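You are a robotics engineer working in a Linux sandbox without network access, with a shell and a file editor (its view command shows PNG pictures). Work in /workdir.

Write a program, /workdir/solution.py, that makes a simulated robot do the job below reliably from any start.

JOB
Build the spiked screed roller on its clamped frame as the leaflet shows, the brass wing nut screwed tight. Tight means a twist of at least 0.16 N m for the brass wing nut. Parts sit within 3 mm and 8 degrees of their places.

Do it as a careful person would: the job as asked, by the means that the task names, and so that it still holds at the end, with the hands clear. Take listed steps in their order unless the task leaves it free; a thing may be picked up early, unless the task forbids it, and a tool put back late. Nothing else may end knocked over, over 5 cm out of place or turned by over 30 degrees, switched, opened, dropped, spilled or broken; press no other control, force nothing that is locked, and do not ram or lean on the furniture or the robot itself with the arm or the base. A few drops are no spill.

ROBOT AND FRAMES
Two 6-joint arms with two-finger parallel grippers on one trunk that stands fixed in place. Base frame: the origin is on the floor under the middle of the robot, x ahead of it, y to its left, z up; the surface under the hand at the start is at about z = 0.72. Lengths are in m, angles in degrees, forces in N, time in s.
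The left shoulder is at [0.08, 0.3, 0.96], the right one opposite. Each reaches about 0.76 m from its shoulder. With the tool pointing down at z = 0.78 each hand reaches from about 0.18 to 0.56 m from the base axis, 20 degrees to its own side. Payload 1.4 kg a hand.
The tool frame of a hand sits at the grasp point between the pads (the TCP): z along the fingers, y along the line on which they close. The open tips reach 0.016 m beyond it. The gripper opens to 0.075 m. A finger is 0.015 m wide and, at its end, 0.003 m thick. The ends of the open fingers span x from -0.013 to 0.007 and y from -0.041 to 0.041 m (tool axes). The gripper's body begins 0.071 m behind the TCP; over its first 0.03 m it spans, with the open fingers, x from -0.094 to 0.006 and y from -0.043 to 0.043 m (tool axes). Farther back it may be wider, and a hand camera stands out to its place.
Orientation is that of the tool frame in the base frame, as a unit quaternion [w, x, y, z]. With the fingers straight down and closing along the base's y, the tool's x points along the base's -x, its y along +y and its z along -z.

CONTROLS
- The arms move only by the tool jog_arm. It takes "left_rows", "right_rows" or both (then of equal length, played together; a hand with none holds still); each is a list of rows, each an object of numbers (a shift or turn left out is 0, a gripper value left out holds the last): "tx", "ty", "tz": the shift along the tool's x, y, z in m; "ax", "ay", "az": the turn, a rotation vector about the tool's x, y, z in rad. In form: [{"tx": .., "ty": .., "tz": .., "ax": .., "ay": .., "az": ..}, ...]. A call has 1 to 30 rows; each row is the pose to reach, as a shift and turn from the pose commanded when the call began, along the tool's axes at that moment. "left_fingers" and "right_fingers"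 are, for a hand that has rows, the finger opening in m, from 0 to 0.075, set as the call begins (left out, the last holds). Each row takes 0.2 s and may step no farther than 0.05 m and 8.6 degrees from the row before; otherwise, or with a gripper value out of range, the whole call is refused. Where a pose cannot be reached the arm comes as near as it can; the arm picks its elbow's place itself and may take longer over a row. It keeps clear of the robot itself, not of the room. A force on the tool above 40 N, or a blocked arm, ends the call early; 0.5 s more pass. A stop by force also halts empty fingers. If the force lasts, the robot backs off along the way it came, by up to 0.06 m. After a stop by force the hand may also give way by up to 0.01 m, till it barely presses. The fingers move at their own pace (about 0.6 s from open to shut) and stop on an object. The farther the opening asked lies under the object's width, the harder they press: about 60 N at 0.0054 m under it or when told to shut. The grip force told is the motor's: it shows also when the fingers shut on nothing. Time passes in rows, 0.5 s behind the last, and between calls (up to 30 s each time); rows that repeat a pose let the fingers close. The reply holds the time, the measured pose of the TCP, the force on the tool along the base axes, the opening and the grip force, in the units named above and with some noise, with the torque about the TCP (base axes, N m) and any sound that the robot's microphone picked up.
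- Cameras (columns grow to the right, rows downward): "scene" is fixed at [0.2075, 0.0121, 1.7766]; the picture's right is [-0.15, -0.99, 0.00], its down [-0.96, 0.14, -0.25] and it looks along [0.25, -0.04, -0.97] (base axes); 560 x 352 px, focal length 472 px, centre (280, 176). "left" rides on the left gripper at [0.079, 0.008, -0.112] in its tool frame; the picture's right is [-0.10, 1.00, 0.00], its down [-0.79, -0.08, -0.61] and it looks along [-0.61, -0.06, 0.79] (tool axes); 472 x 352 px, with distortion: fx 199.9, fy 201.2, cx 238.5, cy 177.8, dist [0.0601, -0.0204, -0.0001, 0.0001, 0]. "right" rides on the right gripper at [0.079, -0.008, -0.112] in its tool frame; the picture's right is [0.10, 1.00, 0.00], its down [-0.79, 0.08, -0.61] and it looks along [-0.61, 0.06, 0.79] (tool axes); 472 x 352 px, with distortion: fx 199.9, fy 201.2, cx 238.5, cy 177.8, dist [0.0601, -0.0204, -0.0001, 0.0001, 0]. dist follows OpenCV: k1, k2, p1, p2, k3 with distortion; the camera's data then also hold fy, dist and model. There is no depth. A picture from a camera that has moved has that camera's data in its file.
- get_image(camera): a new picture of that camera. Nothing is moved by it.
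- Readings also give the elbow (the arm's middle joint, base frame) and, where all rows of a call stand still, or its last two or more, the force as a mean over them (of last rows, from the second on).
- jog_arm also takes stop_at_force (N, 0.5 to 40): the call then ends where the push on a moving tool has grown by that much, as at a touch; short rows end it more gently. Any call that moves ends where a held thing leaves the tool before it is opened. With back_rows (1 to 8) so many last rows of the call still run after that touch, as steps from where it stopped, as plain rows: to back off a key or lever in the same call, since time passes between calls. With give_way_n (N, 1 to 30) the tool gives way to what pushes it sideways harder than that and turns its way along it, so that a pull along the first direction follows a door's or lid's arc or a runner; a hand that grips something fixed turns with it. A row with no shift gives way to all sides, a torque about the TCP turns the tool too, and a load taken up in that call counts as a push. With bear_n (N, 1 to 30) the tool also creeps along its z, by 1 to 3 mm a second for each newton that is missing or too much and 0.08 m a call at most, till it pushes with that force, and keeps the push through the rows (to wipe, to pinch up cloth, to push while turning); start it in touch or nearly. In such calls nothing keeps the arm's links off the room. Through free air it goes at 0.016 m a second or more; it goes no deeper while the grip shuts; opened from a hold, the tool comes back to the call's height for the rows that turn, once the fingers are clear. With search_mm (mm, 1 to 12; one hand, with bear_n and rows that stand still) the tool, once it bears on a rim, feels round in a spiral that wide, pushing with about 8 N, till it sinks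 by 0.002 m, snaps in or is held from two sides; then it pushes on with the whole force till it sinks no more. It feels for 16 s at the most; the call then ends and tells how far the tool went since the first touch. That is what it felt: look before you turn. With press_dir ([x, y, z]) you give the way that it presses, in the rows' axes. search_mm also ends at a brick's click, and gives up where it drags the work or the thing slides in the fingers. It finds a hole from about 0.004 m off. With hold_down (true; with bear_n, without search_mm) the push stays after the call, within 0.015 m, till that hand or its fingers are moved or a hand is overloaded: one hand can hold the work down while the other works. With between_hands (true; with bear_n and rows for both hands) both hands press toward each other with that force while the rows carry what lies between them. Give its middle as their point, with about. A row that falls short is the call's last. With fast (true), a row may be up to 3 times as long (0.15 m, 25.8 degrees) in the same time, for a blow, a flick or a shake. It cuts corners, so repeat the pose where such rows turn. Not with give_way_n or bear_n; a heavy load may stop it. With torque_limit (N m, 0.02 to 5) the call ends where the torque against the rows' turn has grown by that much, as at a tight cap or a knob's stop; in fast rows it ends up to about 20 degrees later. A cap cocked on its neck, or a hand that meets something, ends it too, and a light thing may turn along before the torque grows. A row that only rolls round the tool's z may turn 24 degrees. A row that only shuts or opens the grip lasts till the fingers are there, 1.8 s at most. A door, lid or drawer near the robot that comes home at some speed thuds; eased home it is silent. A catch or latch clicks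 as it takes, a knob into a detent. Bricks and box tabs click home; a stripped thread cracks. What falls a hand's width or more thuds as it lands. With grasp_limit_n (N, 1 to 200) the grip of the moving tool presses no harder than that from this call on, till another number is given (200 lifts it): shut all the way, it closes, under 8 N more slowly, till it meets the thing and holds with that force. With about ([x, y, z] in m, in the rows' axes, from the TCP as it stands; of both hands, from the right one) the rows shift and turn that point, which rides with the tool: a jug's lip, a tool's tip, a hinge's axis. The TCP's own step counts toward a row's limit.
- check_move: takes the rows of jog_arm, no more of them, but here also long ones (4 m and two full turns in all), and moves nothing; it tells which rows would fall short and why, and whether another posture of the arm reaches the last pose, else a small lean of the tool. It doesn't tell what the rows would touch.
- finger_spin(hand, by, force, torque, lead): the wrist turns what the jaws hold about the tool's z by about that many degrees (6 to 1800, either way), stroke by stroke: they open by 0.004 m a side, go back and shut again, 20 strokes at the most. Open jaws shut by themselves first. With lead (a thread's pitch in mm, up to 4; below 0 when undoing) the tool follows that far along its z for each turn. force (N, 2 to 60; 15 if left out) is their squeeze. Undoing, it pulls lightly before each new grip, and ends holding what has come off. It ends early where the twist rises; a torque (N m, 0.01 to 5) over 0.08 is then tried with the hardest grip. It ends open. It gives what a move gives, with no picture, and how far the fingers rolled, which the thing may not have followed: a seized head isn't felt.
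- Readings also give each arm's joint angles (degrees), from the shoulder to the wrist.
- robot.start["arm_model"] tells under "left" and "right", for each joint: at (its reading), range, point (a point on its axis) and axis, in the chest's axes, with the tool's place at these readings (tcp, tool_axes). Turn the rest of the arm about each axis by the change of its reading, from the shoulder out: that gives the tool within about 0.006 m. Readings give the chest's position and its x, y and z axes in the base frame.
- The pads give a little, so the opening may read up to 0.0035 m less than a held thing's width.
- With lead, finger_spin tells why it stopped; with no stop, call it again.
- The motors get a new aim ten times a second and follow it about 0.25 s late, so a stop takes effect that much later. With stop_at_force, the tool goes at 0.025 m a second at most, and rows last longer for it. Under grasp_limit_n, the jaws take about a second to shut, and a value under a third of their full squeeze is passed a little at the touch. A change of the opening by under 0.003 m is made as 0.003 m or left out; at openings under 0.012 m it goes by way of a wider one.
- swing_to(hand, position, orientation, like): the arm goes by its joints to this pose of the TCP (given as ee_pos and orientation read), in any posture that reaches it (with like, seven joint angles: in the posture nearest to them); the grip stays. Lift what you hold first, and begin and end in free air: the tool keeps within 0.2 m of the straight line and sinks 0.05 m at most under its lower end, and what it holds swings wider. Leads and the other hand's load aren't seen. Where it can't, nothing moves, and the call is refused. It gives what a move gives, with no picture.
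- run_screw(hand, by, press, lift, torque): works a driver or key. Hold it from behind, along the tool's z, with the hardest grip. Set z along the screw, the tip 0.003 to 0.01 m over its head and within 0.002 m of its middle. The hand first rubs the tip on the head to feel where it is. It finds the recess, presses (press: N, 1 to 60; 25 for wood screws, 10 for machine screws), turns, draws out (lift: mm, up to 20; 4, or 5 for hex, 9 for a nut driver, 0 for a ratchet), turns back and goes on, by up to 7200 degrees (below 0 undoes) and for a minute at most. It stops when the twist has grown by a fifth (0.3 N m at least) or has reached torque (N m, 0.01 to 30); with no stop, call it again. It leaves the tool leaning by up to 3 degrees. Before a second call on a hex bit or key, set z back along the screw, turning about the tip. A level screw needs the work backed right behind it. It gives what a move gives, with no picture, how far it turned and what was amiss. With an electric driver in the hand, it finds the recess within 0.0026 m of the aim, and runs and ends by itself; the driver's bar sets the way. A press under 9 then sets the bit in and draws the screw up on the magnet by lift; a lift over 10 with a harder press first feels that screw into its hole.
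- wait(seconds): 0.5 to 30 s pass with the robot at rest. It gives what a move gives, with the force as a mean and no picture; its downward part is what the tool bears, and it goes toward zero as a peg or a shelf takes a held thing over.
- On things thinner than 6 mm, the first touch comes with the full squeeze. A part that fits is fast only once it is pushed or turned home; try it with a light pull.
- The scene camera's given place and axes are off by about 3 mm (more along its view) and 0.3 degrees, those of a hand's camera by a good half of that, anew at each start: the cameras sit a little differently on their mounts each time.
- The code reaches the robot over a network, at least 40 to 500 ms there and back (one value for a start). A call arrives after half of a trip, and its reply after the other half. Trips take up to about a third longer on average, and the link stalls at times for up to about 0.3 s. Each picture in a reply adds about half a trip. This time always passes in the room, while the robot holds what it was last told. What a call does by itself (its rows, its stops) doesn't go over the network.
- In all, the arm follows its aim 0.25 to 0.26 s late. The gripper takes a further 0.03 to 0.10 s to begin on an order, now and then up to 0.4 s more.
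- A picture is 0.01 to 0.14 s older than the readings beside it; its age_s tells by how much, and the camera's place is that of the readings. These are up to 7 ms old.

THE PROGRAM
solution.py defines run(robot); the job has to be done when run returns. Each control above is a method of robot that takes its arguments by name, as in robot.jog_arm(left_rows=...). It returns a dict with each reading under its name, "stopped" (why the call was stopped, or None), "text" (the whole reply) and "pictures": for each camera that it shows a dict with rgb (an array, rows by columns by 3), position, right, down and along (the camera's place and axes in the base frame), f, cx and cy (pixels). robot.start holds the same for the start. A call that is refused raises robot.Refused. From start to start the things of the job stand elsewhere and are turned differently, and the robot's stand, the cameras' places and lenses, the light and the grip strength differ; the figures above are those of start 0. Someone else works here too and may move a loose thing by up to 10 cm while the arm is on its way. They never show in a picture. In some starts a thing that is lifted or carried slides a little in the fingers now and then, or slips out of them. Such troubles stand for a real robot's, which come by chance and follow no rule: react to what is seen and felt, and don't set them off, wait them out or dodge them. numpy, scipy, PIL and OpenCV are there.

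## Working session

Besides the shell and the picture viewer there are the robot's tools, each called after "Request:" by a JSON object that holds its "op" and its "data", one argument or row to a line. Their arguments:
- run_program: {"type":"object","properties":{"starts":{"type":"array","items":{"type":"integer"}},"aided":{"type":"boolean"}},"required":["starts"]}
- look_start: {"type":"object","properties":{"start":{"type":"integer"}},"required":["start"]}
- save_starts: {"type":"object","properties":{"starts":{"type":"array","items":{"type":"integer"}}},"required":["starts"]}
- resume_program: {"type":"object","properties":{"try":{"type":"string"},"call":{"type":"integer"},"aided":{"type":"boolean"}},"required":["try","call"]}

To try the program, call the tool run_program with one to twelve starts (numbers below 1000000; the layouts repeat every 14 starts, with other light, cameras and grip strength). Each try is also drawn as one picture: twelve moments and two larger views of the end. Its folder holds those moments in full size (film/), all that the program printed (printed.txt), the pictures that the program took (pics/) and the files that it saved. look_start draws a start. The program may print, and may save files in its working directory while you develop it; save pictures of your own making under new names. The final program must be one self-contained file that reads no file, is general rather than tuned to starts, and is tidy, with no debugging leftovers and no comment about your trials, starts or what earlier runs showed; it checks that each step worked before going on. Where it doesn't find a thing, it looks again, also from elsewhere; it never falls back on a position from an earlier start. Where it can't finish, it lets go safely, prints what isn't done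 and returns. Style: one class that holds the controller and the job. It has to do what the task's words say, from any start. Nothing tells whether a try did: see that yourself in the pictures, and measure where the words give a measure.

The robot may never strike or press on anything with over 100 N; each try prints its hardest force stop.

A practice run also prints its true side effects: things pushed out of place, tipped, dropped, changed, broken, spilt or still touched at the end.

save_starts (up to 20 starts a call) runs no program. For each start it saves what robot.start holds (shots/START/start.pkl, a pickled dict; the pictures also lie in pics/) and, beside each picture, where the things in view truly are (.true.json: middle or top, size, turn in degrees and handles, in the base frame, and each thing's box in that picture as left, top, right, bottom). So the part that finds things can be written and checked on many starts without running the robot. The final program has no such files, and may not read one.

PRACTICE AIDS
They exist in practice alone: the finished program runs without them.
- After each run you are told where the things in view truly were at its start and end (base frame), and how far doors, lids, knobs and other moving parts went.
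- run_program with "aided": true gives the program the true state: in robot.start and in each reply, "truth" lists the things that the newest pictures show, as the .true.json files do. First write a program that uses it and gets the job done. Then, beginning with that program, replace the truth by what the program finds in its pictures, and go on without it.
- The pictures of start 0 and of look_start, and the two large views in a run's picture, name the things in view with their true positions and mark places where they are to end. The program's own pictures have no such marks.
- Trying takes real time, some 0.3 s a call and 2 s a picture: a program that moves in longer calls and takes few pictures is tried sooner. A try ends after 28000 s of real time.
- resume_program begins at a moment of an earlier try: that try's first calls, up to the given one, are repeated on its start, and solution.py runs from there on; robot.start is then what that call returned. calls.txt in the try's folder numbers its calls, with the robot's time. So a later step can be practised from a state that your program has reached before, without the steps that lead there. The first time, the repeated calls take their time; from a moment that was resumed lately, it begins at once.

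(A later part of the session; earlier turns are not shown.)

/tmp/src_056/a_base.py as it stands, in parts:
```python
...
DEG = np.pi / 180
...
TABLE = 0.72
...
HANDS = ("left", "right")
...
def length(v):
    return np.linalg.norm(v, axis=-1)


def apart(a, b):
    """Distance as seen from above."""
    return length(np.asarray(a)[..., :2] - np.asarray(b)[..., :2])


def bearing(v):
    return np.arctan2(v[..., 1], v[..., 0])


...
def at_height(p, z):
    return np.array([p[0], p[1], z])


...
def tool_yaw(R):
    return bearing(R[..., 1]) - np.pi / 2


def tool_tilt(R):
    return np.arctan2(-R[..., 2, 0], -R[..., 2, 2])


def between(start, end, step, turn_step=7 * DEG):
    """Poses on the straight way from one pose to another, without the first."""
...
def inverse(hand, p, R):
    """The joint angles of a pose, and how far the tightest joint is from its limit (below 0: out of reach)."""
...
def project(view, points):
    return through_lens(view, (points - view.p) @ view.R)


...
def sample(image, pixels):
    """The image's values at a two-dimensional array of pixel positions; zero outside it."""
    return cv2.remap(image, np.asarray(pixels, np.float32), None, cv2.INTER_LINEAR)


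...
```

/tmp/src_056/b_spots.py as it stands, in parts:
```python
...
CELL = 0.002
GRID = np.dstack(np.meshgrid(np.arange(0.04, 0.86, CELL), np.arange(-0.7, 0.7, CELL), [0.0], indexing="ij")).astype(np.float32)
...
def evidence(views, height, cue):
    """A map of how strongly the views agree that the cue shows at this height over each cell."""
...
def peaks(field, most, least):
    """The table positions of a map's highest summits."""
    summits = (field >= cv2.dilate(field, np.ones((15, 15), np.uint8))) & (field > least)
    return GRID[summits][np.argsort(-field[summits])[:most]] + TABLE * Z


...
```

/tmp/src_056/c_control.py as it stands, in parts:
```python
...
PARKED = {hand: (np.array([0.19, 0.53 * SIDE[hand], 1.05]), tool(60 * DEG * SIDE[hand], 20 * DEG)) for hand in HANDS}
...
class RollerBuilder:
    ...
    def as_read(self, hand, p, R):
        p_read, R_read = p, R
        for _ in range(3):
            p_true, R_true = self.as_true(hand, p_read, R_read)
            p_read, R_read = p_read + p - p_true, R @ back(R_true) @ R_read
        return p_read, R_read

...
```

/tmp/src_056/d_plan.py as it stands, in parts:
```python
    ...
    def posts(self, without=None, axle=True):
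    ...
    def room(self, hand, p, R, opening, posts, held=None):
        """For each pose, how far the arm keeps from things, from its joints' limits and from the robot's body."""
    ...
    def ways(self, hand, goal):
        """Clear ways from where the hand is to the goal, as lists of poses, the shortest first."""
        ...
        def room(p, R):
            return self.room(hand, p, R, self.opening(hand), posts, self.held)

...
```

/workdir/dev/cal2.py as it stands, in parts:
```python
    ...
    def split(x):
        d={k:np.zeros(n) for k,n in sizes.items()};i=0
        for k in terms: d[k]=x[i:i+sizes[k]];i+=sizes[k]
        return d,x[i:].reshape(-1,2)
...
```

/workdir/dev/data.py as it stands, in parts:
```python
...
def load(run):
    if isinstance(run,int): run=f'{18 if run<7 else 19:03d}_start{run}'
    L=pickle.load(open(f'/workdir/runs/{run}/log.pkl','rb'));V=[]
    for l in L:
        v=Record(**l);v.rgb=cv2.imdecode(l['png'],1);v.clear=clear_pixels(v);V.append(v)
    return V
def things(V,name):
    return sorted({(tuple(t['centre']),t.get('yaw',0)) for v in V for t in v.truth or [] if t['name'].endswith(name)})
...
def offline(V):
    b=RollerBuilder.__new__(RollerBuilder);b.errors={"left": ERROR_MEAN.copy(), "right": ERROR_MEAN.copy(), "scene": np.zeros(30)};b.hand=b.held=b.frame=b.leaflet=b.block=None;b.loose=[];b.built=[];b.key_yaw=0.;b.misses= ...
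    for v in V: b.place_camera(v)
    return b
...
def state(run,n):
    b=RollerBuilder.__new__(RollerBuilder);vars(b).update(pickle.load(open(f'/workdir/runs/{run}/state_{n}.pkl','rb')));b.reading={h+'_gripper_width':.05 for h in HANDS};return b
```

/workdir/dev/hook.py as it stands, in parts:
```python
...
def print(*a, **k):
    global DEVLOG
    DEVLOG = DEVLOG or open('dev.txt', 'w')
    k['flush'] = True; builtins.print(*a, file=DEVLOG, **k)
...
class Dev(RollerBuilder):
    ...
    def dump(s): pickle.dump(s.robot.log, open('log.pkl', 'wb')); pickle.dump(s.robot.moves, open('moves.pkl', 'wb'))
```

View /workdir/v/a.png

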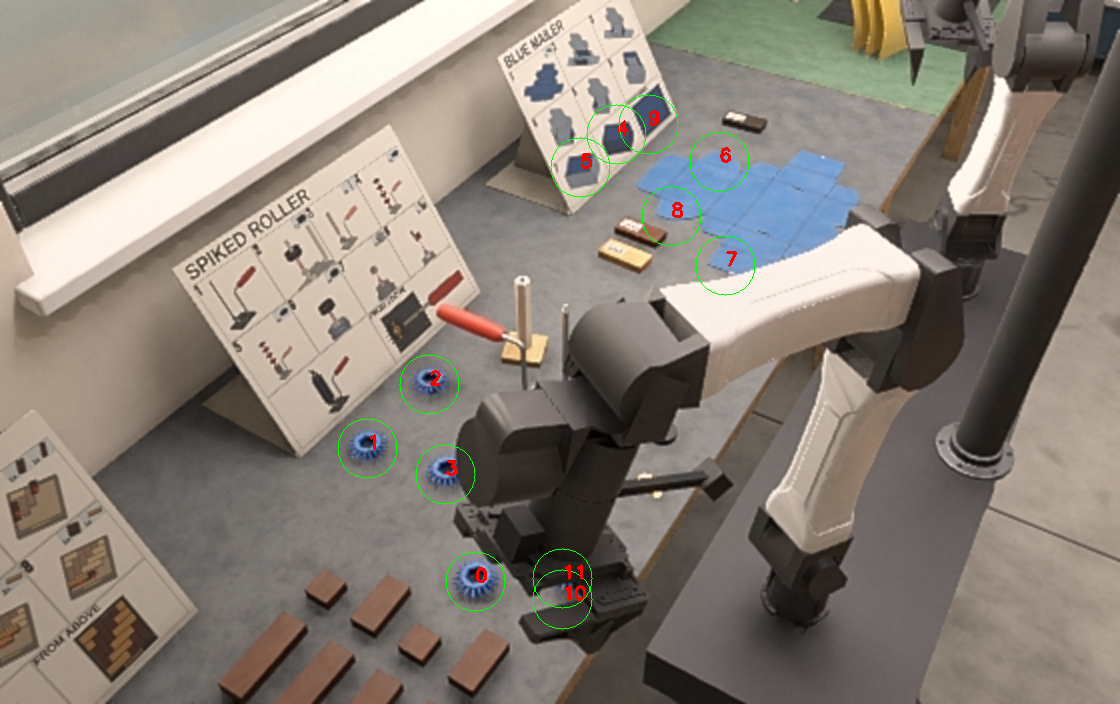

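Request:
{"op": "save_starts", "data": {
  "starts": [200,201,202,203,204,205,206,207,208,209,210,211,212,213,214,215,216,217,218,219]
}}

```text
shots/200: start.pkl, pics/000_scene.true.json, pics/000_right.true.json, pics/000_left.true.json
shots/201: start.pkl, pics/000_scene.true.json, pics/000_right.true.json, pics/000_left.true.json
shots/202: start.pkl, pics/000_scene.true.json, pics/000_right.true.json, pics/000_left.true.json
shots/203: start.pkl, pics/000_scene.true.json, pics/000_right.true.json, pics/000_left.true.json
shots/204: start.pkl, pics/000_scene.true.json, pics/000_right.true.json, pics/000_left.true.json
shots/205: start.pkl, pics/000_scene.true.json, pics/000_right.true.json, pics/000_left.true.json
shots/206: start.pkl, pics/000_scene.true.json, pics/000_right.true.json, pics/000_left.true.json
shots/207: start.pkl, pics/000_scene.true.json, pics/000_right.true.json, pics/000_left.true.json
shots/208: start.pkl, pics/000_scene.true.json, pics/000_right.true.json, pics/000_left.true.json
shots/209: start.pkl, pics/000_scene.true.json, pics/000_right.true.json, pics/000_left.true.json
shots/210: start.pkl, pics/000_scene.true.json, pics/000_right.true.json, pics/000_left.true.json
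shots/211: start.pkl, pics/000_scene.true.json, pics/000_right.true.json, pics/000_left.true.json
shots/212: start.pkl, pics/000_scene.true.json, pics/000_right.true.json, pics/000_left.true.json
shots/213: start.pkl, pics/000_scene.true.json, pics/000_right.true.json, pics/000_left.true.json
shots/214: start.pkl, pics/000_scene.true.json, pics/000_right.true.json, pics/000_left.true.json
shots/215: start.pkl, pics/000_scene.true.json, pics/000_right.true.json, pics/000_left.true.json
shots/216: start.pkl, pics/000_scene.true.json, pics/000_right.true.json, pics/000_left.true.json
shots/217: start.pkl, pics/000_scene.true.json, pics/000_right.true.json, pics/000_left.true.json
shots/218: start.pkl, pics/000_scene.true.json, pics/000_right.true.json, pics/000_left.true.json
shots/219: start.pkl, pics/000_scene.true.json, pics/000_right.true.json, pics/000_left.true.json
```

```bash
cd /workdir; cat > /tmp/t.py <<'E'
import pickle,glob,numpy as np
np.set_printoptions(precision=2,suppress=True)
for f in sorted(glob.glob('shots/*/start.pkl'),key=lambda f:int(f.split('/')[1])):
    s=pickle.load(open(f,'rb'));p=s['pictures']['scene'];l=s['pictures']['left']
    print(f.split('/')[1],np.array(p['position']),np.array(p['along']),round(p['f']),p['rgb'].shape[:2],'dist' in p,'|',round(l['f']),l['rgb'].shape[:2],np.array(l['position'])-s['left_ee_pos'],np.array(s['left_ee_pos']),np.array(s['chest position']) if 'chest position' in s else '')
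E
python /tmp/t.py
```

```text
0 [0.21 0.01 1.78] [ 0.25 -0.04 -0.97] 472 (352, 560) False | 200 (352, 472) [-0.08  0.01  0.11] [0.4  0.3  0.88] [-0.   -0.    0.96]
1 [0.06 0.08 1.77] [ 0.27 -0.2  -0.94] 377 (352, 560) False | 200 (352, 472) [-0.08  0.01  0.11] [0.4  0.3  0.88] [0.   0.   0.96]
2 [ 0.2  -0.11  1.81] [ 0.22  0.12 -0.97] 391 (352, 560) False | 200 (352, 472) [-0.08  0.01  0.11] [0.4  0.3  0.88] [ 0.   -0.    0.96]
3 [0.1 0.  1.8] [ 0.25 -0.06 -0.97] 369 (352, 560) False | 200 (352, 472) [-0.08  0.01  0.11] [0.4  0.3  0.88] [-0.    0.    0.96]
4 [0.25 0.04 1.82] [ 0.18 -0.02 -0.98] 436 (352, 560) False | 200 (352, 472) [-0.08  0.01  0.11] [0.4  0.3  0.88] [ 0.   -0.    0.96]
5 [ 0.19 -0.01  1.79] [ 0.21 -0.01 -0.98] 382 (352, 560) False | 200 (352, 472) [-0.08  0.01  0.11] [0.4  0.3  0.88] [-0.    0.    0.96]
6 [ 0.07 -0.18  1.8 ] [ 0.35  0.18 -0.92] 461 (352, 560) False | 200 (352, 472) [-0.08  0.01  0.11] [0.39 0.3  0.89] [-0.    0.    0.96]
7 [ 0.26 -0.22  1.82] [ 0.19  0.2  -0.96] 479 (352, 560) False | 200 (352, 472) [-0.08  0.01  0.11] [0.4  0.3  0.88] [0.   0.   0.96]
8 [ 0.13 -0.27  1.82] [ 0.23  0.08 -0.97] 417 (352, 560) False | 200 (352, 472) [-0.08  0.01  0.11] [0.4  0.3  0.88] [ 0.   -0.    0.96]
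9 [ 0.31 -0.08  1.8 ] [ 0.14  0.14 -0.98] 447 (352, 560) False | 200 (352, 472) [-0.08  0.01  0.11] [0.4  0.3  0.88] [0.   0.   0.96]
10 [ 0.18 -0.12  1.77] [ 0.25  0.1  -0.96] 448 (352, 560) False | 200 (352, 472) [-0.08  0.01  0.11] [0.4  0.3  0.89] [-0.   -0.    0.96]
11 [ 0.15 -0.06  1.8 ] [ 0.19  0.03 -0.98] 360 (352, 560) False | 200 (352, 472) [-0.08  0.01  0.11] [0.4  0.3  0.88] [-0.   -0.    0.96]
12 [0.63 0.53 1.62] [-0.18 -0.62 -0.77] 412 (352, 560) False | 200 (352, 472) [-0.08  0.01  0.11] [0.4  0.3  0.88] [ 0.   -0.    0.96]
13 [0.29 0.05 1.84] [ 0.16 -0.05 -0.99] 457 (352, 560) False | 200 (352, 472) [-0.08  0.01  0.11] [0.4  0.3  0.88] [-0.    0.    0.96]
200 [ 0.26 -0.21  1.77] [ 0.21  0.35 -0.91] 475 (352, 560) False | 200 (352, 472) [-0.08  0.01  0.11] [0.4  0.3  0.88] [0.   0.   0.96]
201 [0.1  0.3  2.07] [ 0.24 -0.23 -0.94] 484 (352, 560) False | 200 (352, 472) [-0.08  0.01  0.11] [0.4  0.3  0.89] [ 0.   -0.    0.96]
202 [ 0.26 -0.27  1.82] [ 0.18  0.33 -0.93] 439 (352, 560) False | 200 (352, 472) [-0.08  0.01  0.11] [0.39 0.3  0.89] [-0.   -0.    0.96]
203 [-0.16  0.85  2.23] [ 0.36 -0.49 -0.79] 484 (352, 560) False | 200 (352, 472) [-0.08  0.01  0.11] [0.4  0.3  0.88] [ 0.   -0.    0.96]
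204 [ 0.08 -0.33  2.16] [ 0.21  0.11 -0.97] 484 (352, 560) False | 200 (352, 472) [-0.08  0.01  0.11] [0.4  0.3  0.88] [-0.   -0.    0.96]
205 [ 0.32 -0.26  1.76] [ 0.13  0.33 -0.93] 484 (352, 560) False | 200 (352, 472) [-0.08  0.01  0.11] [0.4  0.3  0.88] [-0.    0.    0.96]
206 [0.22 0.08 1.79] [ 0.18 -0.17 -0.97] 411 (352, 560) False | 200 (352, 472) [-0.08  0.01  0.11] [0.4  0.3  0.89] [ 0.   -0.    0.96]
207 [0.08 0.03 1.77] [ 0.31 -0.08 -0.95] 430 (352, 560) False | 200 (352, 472) [-0.08  0.01  0.11] [0.4  0.3  0.88] [ 0.   -0.    0.96]
208 [0.13 0.23 1.78] [ 0.27 -0.25 -0.93] 396 (352, 560) False | 200 (352, 472) [-0.08  0.01  0.11] [0.4  0.3  0.89] [-0.   -0.    0.96]
209 [0.39 0.89 1.11] [ 0.11 -0.97 -0.23] 437 (352, 560) False | 200 (352, 472) [-0.08  0.01  0.11] [0.4  0.3  0.88] [0.   0.   0.96]
210 [0.25 0.12 1.77] [ 0.23 -0.14 -0.96] 455 (352, 560) False | 200 (352, 472) [-0.08  0.01  0.11] [0.4  0.3  0.88] [-0.    0.    0.96]
211 [0.15 0.2  1.77] [ 0.18 -0.32 -0.93] 406 (352, 560) False | 200 (352, 472) [-0.08  0.01  0.11] [0.4  0.3  0.88] [0.   0.   0.96]
212 [ 0.26 -0.23  1.79] [ 0.21  0.3  -0.93] 457 (352, 560) False | 200 (352, 472) [-0.08  0.01  0.11] [0.4  0.3  0.88] [ 0.   -0.    0.96]
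213 [ 0.22 -0.09  1.82] [ 0.11 -0.   -0.99] 348 (352, 560) False | 200 (352, 472) [-0.08  0.01  0.11] [0.4  0.3  0.88] [0.   0.   0.96]
214 [ 0.16 -0.02  1.79] [ 0.3   0.05 -0.95] 437 (352, 560) False | 200 (352, 472) [-0.08  0.01  0.11] [0.4  0.3  0.88] [ 0.   -0.    0.96]
215 [0.04 0.26 2.07] [ 0.28 -0.21 -0.94] 484 (352, 560) False | 200 (352, 472) [-0.08  0.01  0.11] [0.4  0.3  0.88] [-0.   -0.    0.96]
216 [ 0.23 -0.12  1.86] [ 0.21  0.11 -0.97] 436 (352, 560) False | 200 (352, 472) [-0.08  0.01  0.11] [0.39 0.3  0.89] [0.   0.   0.96]
217 [-0.46 -1.92  1.47] [ 0.42  0.87 -0.26] 484 (352, 560) False | 200 (352, 472) [-0.08  0.01  0.11] [0.4  0.3  0.88] [0.   0.   0.96]
218 [ 0.23 -0.22  1.85] [ 0.12  0.03 -0.99] 403 (352, 560) False | 200 (352, 472) [-0.08  0.01  0.11] [0.4  0.3  0.88] [-0.    0.    0.96]
219 [ 0.22 -0.11  1.78] [ 0.24  0.19 -0.95] 472 (352, 560) False | 200 (352, 472) [-0.08  0.01  0.11] [0.4  0.3  0.88] [ 0.   -0.    0.96]
```

```bash
cd /workdir; cat dev/mont.py; python - <<'E'
import cv2,numpy as np
ims=[cv2.imread(f'shots/{i}/pics/000_scene.png') for i in (201,203,209,217,204,215)]
cv2.imwrite('v/a.png',np.vstack([np.hstack(ims[:2]),np.hstack(ims[2:4]),np.hstack(ims[4:])]))
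E
```

```text
import sys,glob,cv2,numpy as np
def mont(ims,cols,out,scale=1,labels=None):
    H=max(i.shape[0] for i in ims);W=max(i.shape[1] for i in ims)
    o=[]
    for k,i in enumerate(ims):
        c=np.zeros((H,W,3),np.uint8);c[:i.shape[0],:i.shape[1]]=i
        c=cv2.resize(c,None,fx=scale,fy=scale,interpolation=cv2.INTER_CUBIC if scale>1 else cv2.INTER_AREA)
        if labels: cv2.putText(c,str(labels[k]),(3,14),0,0.5,(0,255,255),1)
        o.append(c)
    while len(o)%cols:o.append(np.zeros_like(o[0]))
    cv2.imwrite(out,np.vstack([np.hstack(o[r:r+cols]) for r in range(0,len(o),cols)]))
if __name__=='__main__':
    cols=int(sys.argv[1]);sc=float(sys.argv[2]);fs=sys.argv[3:]
    mont([cv2.imread(f) for f in fs],cols,'/workdir/v/a.png',sc,[f.split('/')[-1][:-4] for f in fs])
```

View /workdir/v/a.png

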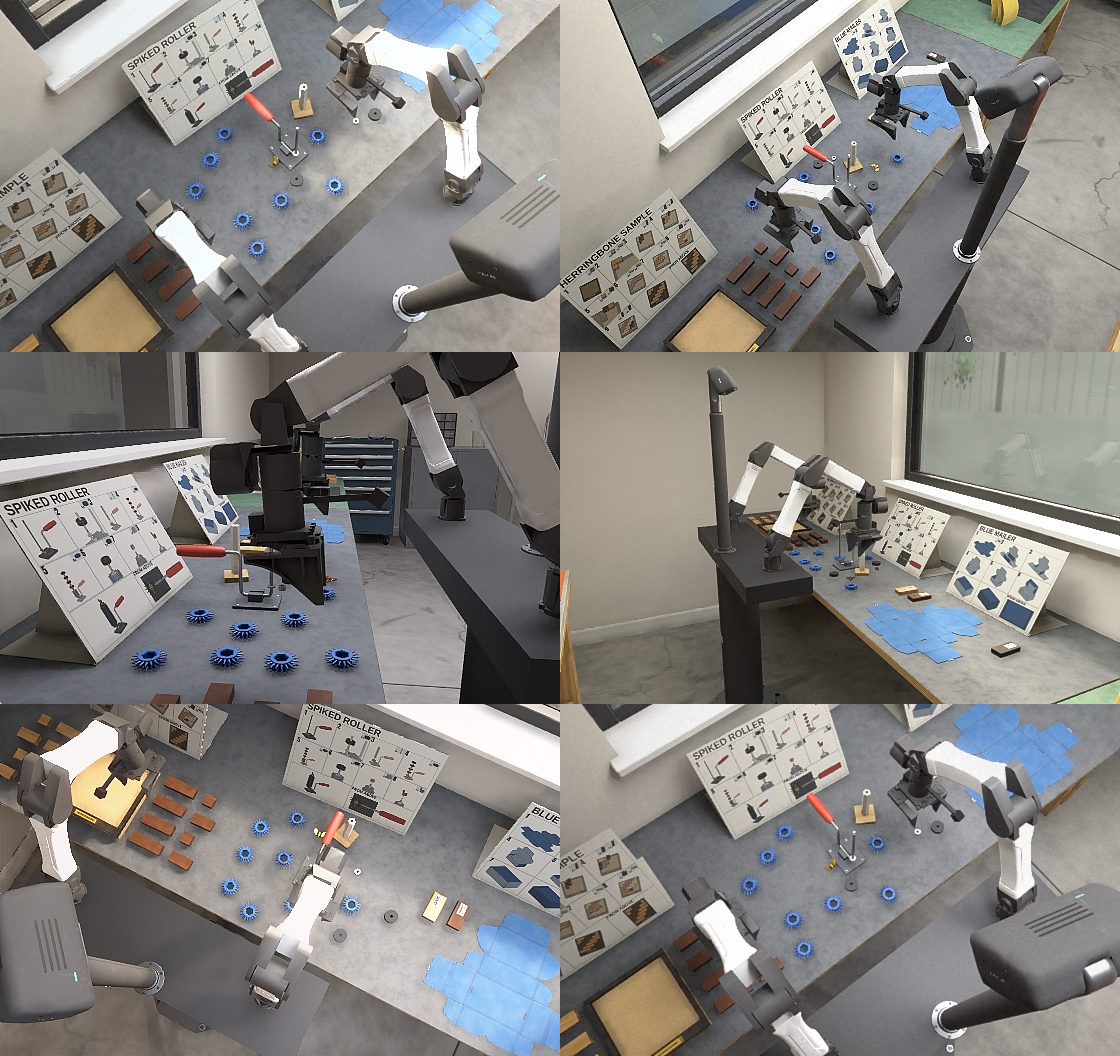

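```bash
cd /workdir
cat > /tmp/cut2.py <<'E'
import pickle,sys,os,glob
for f in sorted(glob.glob('/workdir/runs/0*/log.pkl')):
    run=f.split('/')[-2]
    if int(run[:3])<18: continue
    try: L=pickle.load(open(f,'rb'))
    except Exception as e: continue
    if not L or not isinstance(L,list) or not isinstance(L[0],dict) or L[0].get('camera')!='scene': continue
    n=([i for i,l in enumerate(L) if l.get('tag','survey') not in('survey','get_bearings')]+[len(L)])[0]
    if L[0].get('tag','get_bearings')!='get_bearings' or n<20: continue
    s=run.split('start')[1]
    os.makedirs(f'/workdir/runs/sv_{s}',exist_ok=True)
    pickle.dump(L[:n],open(f'/workdir/runs/sv_{s}/log.pkl','wb')); print(run,n,end='; ')
E
python /tmp/cut2.py; cat > /tmp/t.py <<'E'
exec(open('/workdir/dev/data.py').read())
for run in sorted(glob.glob('runs/sv_*'),key=lambda r:int(r.split('_')[-1])):
    V=load(run[5:]);b=offline(V);T=np.array([c for c,_ in things(V,'spike ring')]);out=[]
    for h in HANDS:
        E=[]
        for v in V:
            if v.camera!=h: continue
            P=peaks(evidence([v],.01,ring_cue),12,.08)
            for t in T:
                u=project(v,t)
                if len(P) and sample(v.clear,u[None,None])[0,0]>.5 and length(t-v.p)<.6 and apart(P,t).min()<.07: E.append((P[apart(P,t).argmin()]-t)[:2])
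        E=np.array(E)*1000;out.append('%s n%d mean %s spread %.0f p90 %.0f'%(h,len(E),E.mean(0).round(),np.median(length(E-E.mean(0))),np.percentile(length(E-E.mean(0)),90)))
    print(run[5:],(T.mean(0)[:2]*1000).round(),*out,flush=True)
E
timeout 550 python /tmp/t.py
```

```text
018_start0 29; 018_start1 29; 018_start2 29; 018_start3 29; 018_start4 29; 018_start5 29; 018_start6 29; 019_start10 29; 019_start11 29; 019_start12 29; 019_start13 29; 019_start7 29; 019_start8 27; 019_start9 29; 022_start0 29; 024_start0 29; 024_start1 29; 024_start2 29; 024_start3 29; 043_start1 29; 043_start2 29; 043_start3 29; 043_start4 29; 047_start5 29; 047_start6 29; 047_start7 29; 047_start8 27; 051_start14 28; 051_start23 26; 051_start24 26; 051_start25 26; 051_start26 28; 051_start27 28; 052_start28 28; 052_start29 27; 053_start29 27; 053_start40 28; 055_start40 28; 057_start100 26; 057_start101 25; 057_start102 29; 057_start105 28; 057_start106 24; 057_start99 27; sv_0 [466.  74.] left n67 mean [ 18. -25.] spread 20 p90 32 right n59 mean [1. 5.] spread 6 p90 11
sv_1 [429.  34.] left n70 mean [-8. 19.] spread 12 p90 23 right n62 mean [8. 6.] spread 14 p90 29
sv_2 [433. 156.] left n66 mean [-7.  8.] spread 6 p90 12 right n51 mean [ 6. 15.] spread 8 p90 15
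sv_3 [401.  -6.] left n62 mean [-11.   5.] spread 8 p90 16 right n57 mean [-10.  25.] spread 21 p90 39
sv_4 [480. 216.] left n64 mean [-8. -4.] spread 10 p90 17 right n36 mean [-12.   8.] spread 10 p90 19
sv_5 [473.  38.] left n61 mean [-16.  14.] spread 12 p90 23 right n57 mean [-4.  5.] spread 5 p90 9
sv_6 [457. 202.] left n72 mean [-22.   3.] spread 14 p90 26 right n46 mean [7. 3.] spread 6 p90 11
sv_7 [463.  53.] left n63 mean [-1. 12.] spread 10 p90 20 right n55 mean [-9.  9.] spread 9 p90 17
sv_8 [ 401. -150.] left n58 mean [4. 7.] spread 10 p90 15 right n62 mean [-21.  -8.] spread 17 p90 32
sv_9 [385. 182.] left n53 mean [-10.   5.] spread 5 p90 10 right n49 mean [-7. -0.] spread 7 p90 13
sv_10 [442. 108.] left n64 mean [-9. 19.] spread 11 p90 23 right n61 mean [-21.  -8.] spread 16 p90 29
sv_11 [396.  60.] left n53 mean [  4. -24.] spread 20 p90 35 right n61 mean [ -2. -24.] spread 14 p90 24
sv_12 [474.  10.] left n61 mean [-3. 10.] spread 9 p90 15 right n58 mean [-3.  8.] spread 9 p90 18
sv_13 [508. 162.] left n69 mean [ 15. -27.] spread 25 p90 43 right n51 mean [-10. -17.] spread 13 p90 26
sv_14 [466.  74.] left n68 mean [ 20. -24.] spread 19 p90 37 right n52 mean [-1.  2.] spread 7 p90 14
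sv_23 [385. 182.] left n53 mean [-11.   6.] spread 5 p90 14 right n40 mean [-7. -1.] spread 6 p90 10
sv_24 [442. 108.] left n59 mean [-11.  18.] spread 12 p90 24 right n42 mean [-23.  -9.] spread 18 p90 33
sv_25 [396.  60.] left n68 mean [  6. -19.] spread 19 p90 31 right n50 mean [ -6. -25.] spread 10 p90 22
sv_26 [474.  10.] left n59 mean [-1.  9.] spread 8 p90 13 right n61 mean [ 1. 13.] spread 8 p90 14
sv_27 [508. 162.] left n75 mean [ 19. -24.] spread 22 p90 42 right n44 mean [-13. -15.] spread 14 p90 32
sv_28 [466.  74.] left n67 mean [ 18. -24.] spread 20 p90 36 right n53 mean [3. 2.] spread 5 p90 9
sv_29 [429.  34.] left n63 mean [-8. 19.] spread 9 p90 19 right n61 mean [5. 4.] spread 12 p90 27
sv_40 [474.  10.] left n59 mean [-3. 11.] spread 8 p90 14 right n60 mean [ 2. 11.] spread 10 p90 17
sv_99 [429.  34.] left n63 mean [-7. 17.] spread 10 p90 21 right n61 mean [10.  6.] spread 12 p90 29
sv_100 [433. 156.] left n62 mean [-6.  8.] spread 6 p90 12 right n44 mean [11. 15.] spread 10 p90 18
sv_101 [401.  -6.] left n46 mean [-9.  1.] spread 6 p90 12 right n48 mean [-10.  23.] spread 19 p90 32
sv_102 [480. 216.] left n39 mean [-7. -2.] spread 9 p90 16 right n19 mean [-11.   9.] spread 10 p90 18
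sv_105 [463.  53.] left n62 mean [-3. 15.] spread 10 p90 24 right n47 mean [-3.  9.] spread 8 p90 13
sv_106 [ 401. -150.] left n42 mean [ 2. 12.] spread 8 p90 18 right n55 mean [-22.  -7.] spread 15 p90 29
```

```bash
cd /workdir; cat > /tmp/t.py <<'E'
exec(open('/workdir/dev/data.py').read())
def summits(field,most,least,reach):
    s=(field>=cv2.dilate(field,cv2.getStructuringElement(cv2.MORPH_ELLIPSE,(2*int(reach/CELL)+1,)*2)))&(field>least)
    o=np.argsort(-field[s])[:most];return GRID[s][o]+TABLE*Z,field[s][o]
for run in sorted(glob.glob('runs/sv_*'),key=lambda r:int(r.split('_')[-1]))[int(sys.argv[1])::2]:
    V=load(run[5:]);b=offline(V);T=np.array([c for c,_ in things(V,'spike ring')])
    for sub in (V[1:],V[1::3]):
        f=cv2.GaussianBlur(evidence(sub,.01,ring_cue),(0,0),.012/CELL)
        P,val=summits(f,11,0,.045)
        print(run[5:],len(sub),' '.join('%.0f/%.0f'%(v*1000,apart(T,p).min()*1000) for p,v in zip(P,val)),flush=True)
E
(python /tmp/t.py 0 > /tmp/o0 & python /tmp/t.py 1 > /tmp/o1; wait); cat /tmp/o0 /tmp/o1
```

```text
sv_0 28 369/10 366/18 346/14 346/14 306/9 292/29 289/3 270/6 86/613 84/498 73/655
sv_0 10 383/14 328/15 307/9 289/13 265/9 260/2 251/7 232/6 96/497 69/614 64/645
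sv_2 28 393/10 383/8 380/12 366/11 366/12 356/11 351/10 324/12 199/544 193/650 167/290
sv_2 10 357/7 357/12 355/9 338/12 337/14 336/10 308/12 304/6 154/538 138/643 128/373
sv_4 28 413/4 393/9 385/10 374/9 374/14 362/13 348/16 321/14 193/528 142/659 132/359
sv_4 10 371/10 369/7 343/9 340/0 333/12 330/17 290/9 264/18 188/522 147/355 131/621
sv_6 28 349/7 307/10 302/1 300/4 288/17 282/11 272/16 224/13 119/565 111/721 107/633
sv_6 10 276/2 275/9 268/30 263/6 261/12 250/15 230/16 185/6 126/719 121/396 115/590
sv_8 26 307/4 305/9 278/6 276/9 273/6 268/13 215/21 205/7 111/310 63/230 38/307
sv_8 9 273/5 268/4 255/20 255/14 243/3 243/8 185/2 147/10 72/310 48/224 37/295
sv_10 28 326/18 319/16 318/13 310/20 297/16 296/12 283/24 277/11 178/606 161/445 139/533
sv_10 10 325/22 315/21 301/17 296/19 261/21 258/24 245/18 238/11 149/605 117/439 116/297
sv_12 28 434/11 430/10 425/13 405/9 394/10 385/9 367/10 328/8 133/578 122/497 56/114
sv_12 10 392/13 391/15 390/10 385/11 361/14 356/10 351/9 320/6 86/577 53/214 42/108
sv_14 27 350/7 329/13 317/15 316/17 271/6 268/31 266/16 253/11 107/646 101/615 64/647
sv_14 9 395/12 296/11 291/13 286/16 244/6 240/13 217/35 212/13 87/615 62/647 29/580
sv_24 25 330/23 320/19 314/19 310/24 295/15 293/19 286/14 243/601 214/23 208/535 183/456
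sv_24 9 327/27 304/18 297/22 293/17 286/26 229/19 224/17 220/43 163/458 157/533 156/602
sv_26 27 452/12 449/11 442/11 437/13 435/11 419/12 407/12 392/10 88/578 87/484 79/180
sv_26 9 434/11 432/12 420/11 407/11 401/12 399/10 371/13 366/10 74/134 52/123 51/577
sv_28 27 367/17 363/18 358/14 355/10 325/14 319/24 311/4 279/13 108/656 93/614 63/602
sv_28 9 404/13 326/14 315/13 311/18 286/11 260/4 246/13 245/40 84/614 44/646 30/520
sv_40 27 413/11 400/12 392/15 376/11 349/10 349/9 337/10 293/8 82/487 76/187 75/578
sv_40 9 385/14 376/13 374/11 340/9 338/13 328/10 313/10 262/10 73/131 52/289 44/131
sv_100 25 421/23 396/10 390/9 390/12 387/10 385/11 377/10 375/11 206/550 195/374 177/646
sv_100 9 385/30 379/18 361/10 357/10 353/12 352/10 338/12 327/11 179/375 169/549 160/377
sv_102 28 348/7 344/5 344/9 333/13 324/14 296/12 287/30 285/619 242/384 233/520 221/366
sv_102 10 313/8 302/15 301/20 276/5 254/14 248/5 224/15 216/279 205/518 195/379 189/373
sv_106 23 275/12 266/13 246/13 244/10 241/11 240/18 214/25 170/4 106/308 51/280 50/229
sv_106 8 289/14 278/15 252/13 243/7 237/11 234/9 193/27 159/11 68/310 45/235 35/282
sv_1 28 396/15 390/9 384/14 357/14 343/15 339/14 267/16 216/22 173/448 166/282 143/395
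sv_1 10 367/9 352/17 351/16 340/14 333/15 312/14 262/18 219/19 146/448 112/390 104/288
sv_3 28 321/15 317/19 315/27 304/17 291/17 285/17 279/11 256/20 101/520 99/351 98/254
sv_3 10 300/16 298/17 297/15 274/16 271/31 264/4 252/6 235/19 95/452 83/358 69/530
sv_5 28 432/13 421/12 419/15 407/10 398/13 357/24 344/15 335/14 120/491 112/359 106/321
sv_5 10 399/11 379/15 374/12 370/16 359/13 345/20 317/16 297/17 108/491 93/316 83/413
sv_7 28 407/12 391/12 371/11 359/18 354/13 335/11 322/17 216/24 88/291 87/336 73/520
sv_7 10 369/14 367/9 348/15 345/7 333/18 332/11 305/17 216/21 77/279 73/333 61/521
sv_9 28 452/10 437/11 437/8 425/6 423/11 422/6 411/6 401/7 218/439 208/690 196/579
sv_9 10 414/11 409/11 404/12 401/12 386/8 381/6 347/9 262/4 236/361 209/442 182/683
sv_11 28 358/23 350/34 346/22 345/20 340/26 330/19 299/27 289/34 123/523 113/529 90/549
sv_11 10 349/22 316/22 315/26 313/35 305/34 273/31 269/29 244/37 118/524 82/527 67/570
sv_13 28 267/21 264/20 261/25 253/25 251/26 233/18 213/28 212/34 130/715 104/683 99/415
sv_13 10 237/21 229/27 225/34 224/26 218/27 206/22 191/27 125/413 102/524 86/612 68/97
sv_23 25 450/6 422/8 389/12 388/9 377/11 365/9 348/9 331/11 227/574 193/681 151/446
sv_23 9 369/7 362/11 351/12 338/6 323/13 316/10 312/11 288/16 184/567 157/677 131/454
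sv_25 25 319/25 317/26 310/22 308/18 306/20 305/32 282/32 279/18 139/435 96/555 73/131
sv_25 9 302/32 284/22 273/20 270/26 267/28 264/33 201/32 193/24 153/429 97/552 45/260
sv_27 27 260/21 257/24 257/26 254/25 251/22 245/16 226/42 223/43 103/659 52/653 47/212
sv_27 9 266/27 256/26 244/32 244/33 239/21 239/33 203/42 179/56 61/160 56/653 45/542
sv_29 26 369/14 347/13 342/10 317/15 305/15 300/15 276/14 223/13 145/396 111/278 100/453
sv_29 9 339/14 322/13 308/16 279/18 276/11 273/17 266/18 206/14 123/394 83/275 77/452
sv_99 26 367/13 366/13 364/9 348/14 343/14 331/12 296/13 277/19 160/278 153/395 110/453
sv_99 9 344/11 341/11 329/14 309/20 306/16 283/11 271/15 259/18 133/391 101/283 85/451
sv_101 24 360/20 345/11 330/25 324/11 323/16 323/17 314/17 304/14 129/368 95/525 81/304
sv_101 8 404/33 346/16 346/10 342/12 337/13 332/18 327/21 286/20 111/374 59/268 55/563
sv_105 27 418/13 388/13 386/12 366/18 358/11 347/14 324/19 240/24 157/494 111/332 91/178
sv_105 9 413/13 393/11 392/14 361/16 350/9 330/27 329/17 276/25 111/321 88/559 71/190
```

```bash
cd /workdir; cat > /tmp/t.py <<'E'
exec(open('/workdir/dev/data.py').read())
for n in (453,455,457):
    b=state('057_start106',n);h=b.hand;p,R=b.aim[h];print(n,h,p,tool_yaw(R)/DEG,tool_tilt(R)/DEG,b.frame.p,bearing(b.frame.R[:,0])/DEG,[(t.kind,t.p) for t in b.loose],b.block)
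    for w in (.05,.064,.075):
        b.reading={k+'_gripper_width':w for k in HANDS}
        r=b.room(h,p[None],R[None],w,b.posts());print(w,r.things,r.joints/DEG,r.body,len(list(itertools.islice(b.ways(h,PARKED[h]),4))))
    print(inverse(h,*b.as_read(h,p,R))[0]/DEG)
    P,Rs=between((p,R),(at_height(p,.99),R),.02);r=b.room(h,P,Rs,w,b.posts());print(r.things*1000,r.joints/DEG)
E
python /tmp/t.py; sed -n 448,458p runs/057_start106/calls.txt | cut -c1-200
```

```text
453 right [ 0.42 -0.16  0.82] 5.938201110736633 -4.999999999999987 [ 0.41 -0.25  0.72] 0.27519470315843625 [('nut', array([ 0.46, -0.15,  0.73]))] [ 0.6  -0.28  0.73]
0.05 [0.01] [22.49] [0.18] 0
0.064 [0.] [22.49] [0.18] 0
0.075 [-0.] [22.49] [0.18] 0
[18.36 48.48 74.66 65.51 -1.7  13.32]
[-3.27 -3.27 -2.01  3.2   8.27 15.33 22.74 36.78 53.89] [ 19.14  15.62  11.94   8.06   3.95  -0.45  -5.26 -10.7  -17.43]
455 right [ 0.41 -0.16  0.82] 5.625463467104598 -4.826912537967906 [ 0.41 -0.25  0.72] 0.27519470315843625 [('nut', array([ 0.46, -0.15,  0.73]))] [ 0.6  -0.28  0.73]
0.05 [0.01] [23.45] [0.18] 0
0.064 [0.] [23.45] [0.18] 0
0.075 [-0.] [23.45] [0.18] 0
[18.43 48.24 75.71 64.55 -1.61 13.71]
[-3.81 -3.81 -2.44  2.9   7.64 15.2  22.51 36.61 53.91] [ 20.06  16.51  12.79   8.88   4.74   0.32  -4.49  -9.91 -16.47]
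457 right [ 0.41 -0.16  0.82] 5.97193361022264 -4.946666067320658 [ 0.41 -0.25  0.72] 0.27519470315843625 [('nut', array([ 0.46, -0.15,  0.73]))] [ 0.6  -0.28  0.73]
0.05 [0.01] [22.85] [0.18] 0
0.064 [0.] [22.85] [0.18] 0
0.075 [-0.] [22.85] [0.18] 0
[18.53 48.32 75.17 65.15 -1.52 13.47]
[-3.15 -3.15 -1.84  3.48  8.42 15.65 23.01 36.99 54.11] [ 19.48  15.96  12.26   8.37   4.26  -0.15  -4.94 -10.36 -16.97]
448 688.3 s jog_arm
449 690.7 s jog_arm
450 692.3 s jog_arm
451 692.5 s check_move
452 694.7 s jog_arm
453 694.8 s get_image
454 696.1 s jog_arm
455 697.0 s jog_arm
456 698.9 s jog_arm
457 699.7 s jog_arm
458 701.6 s jog_arm
```

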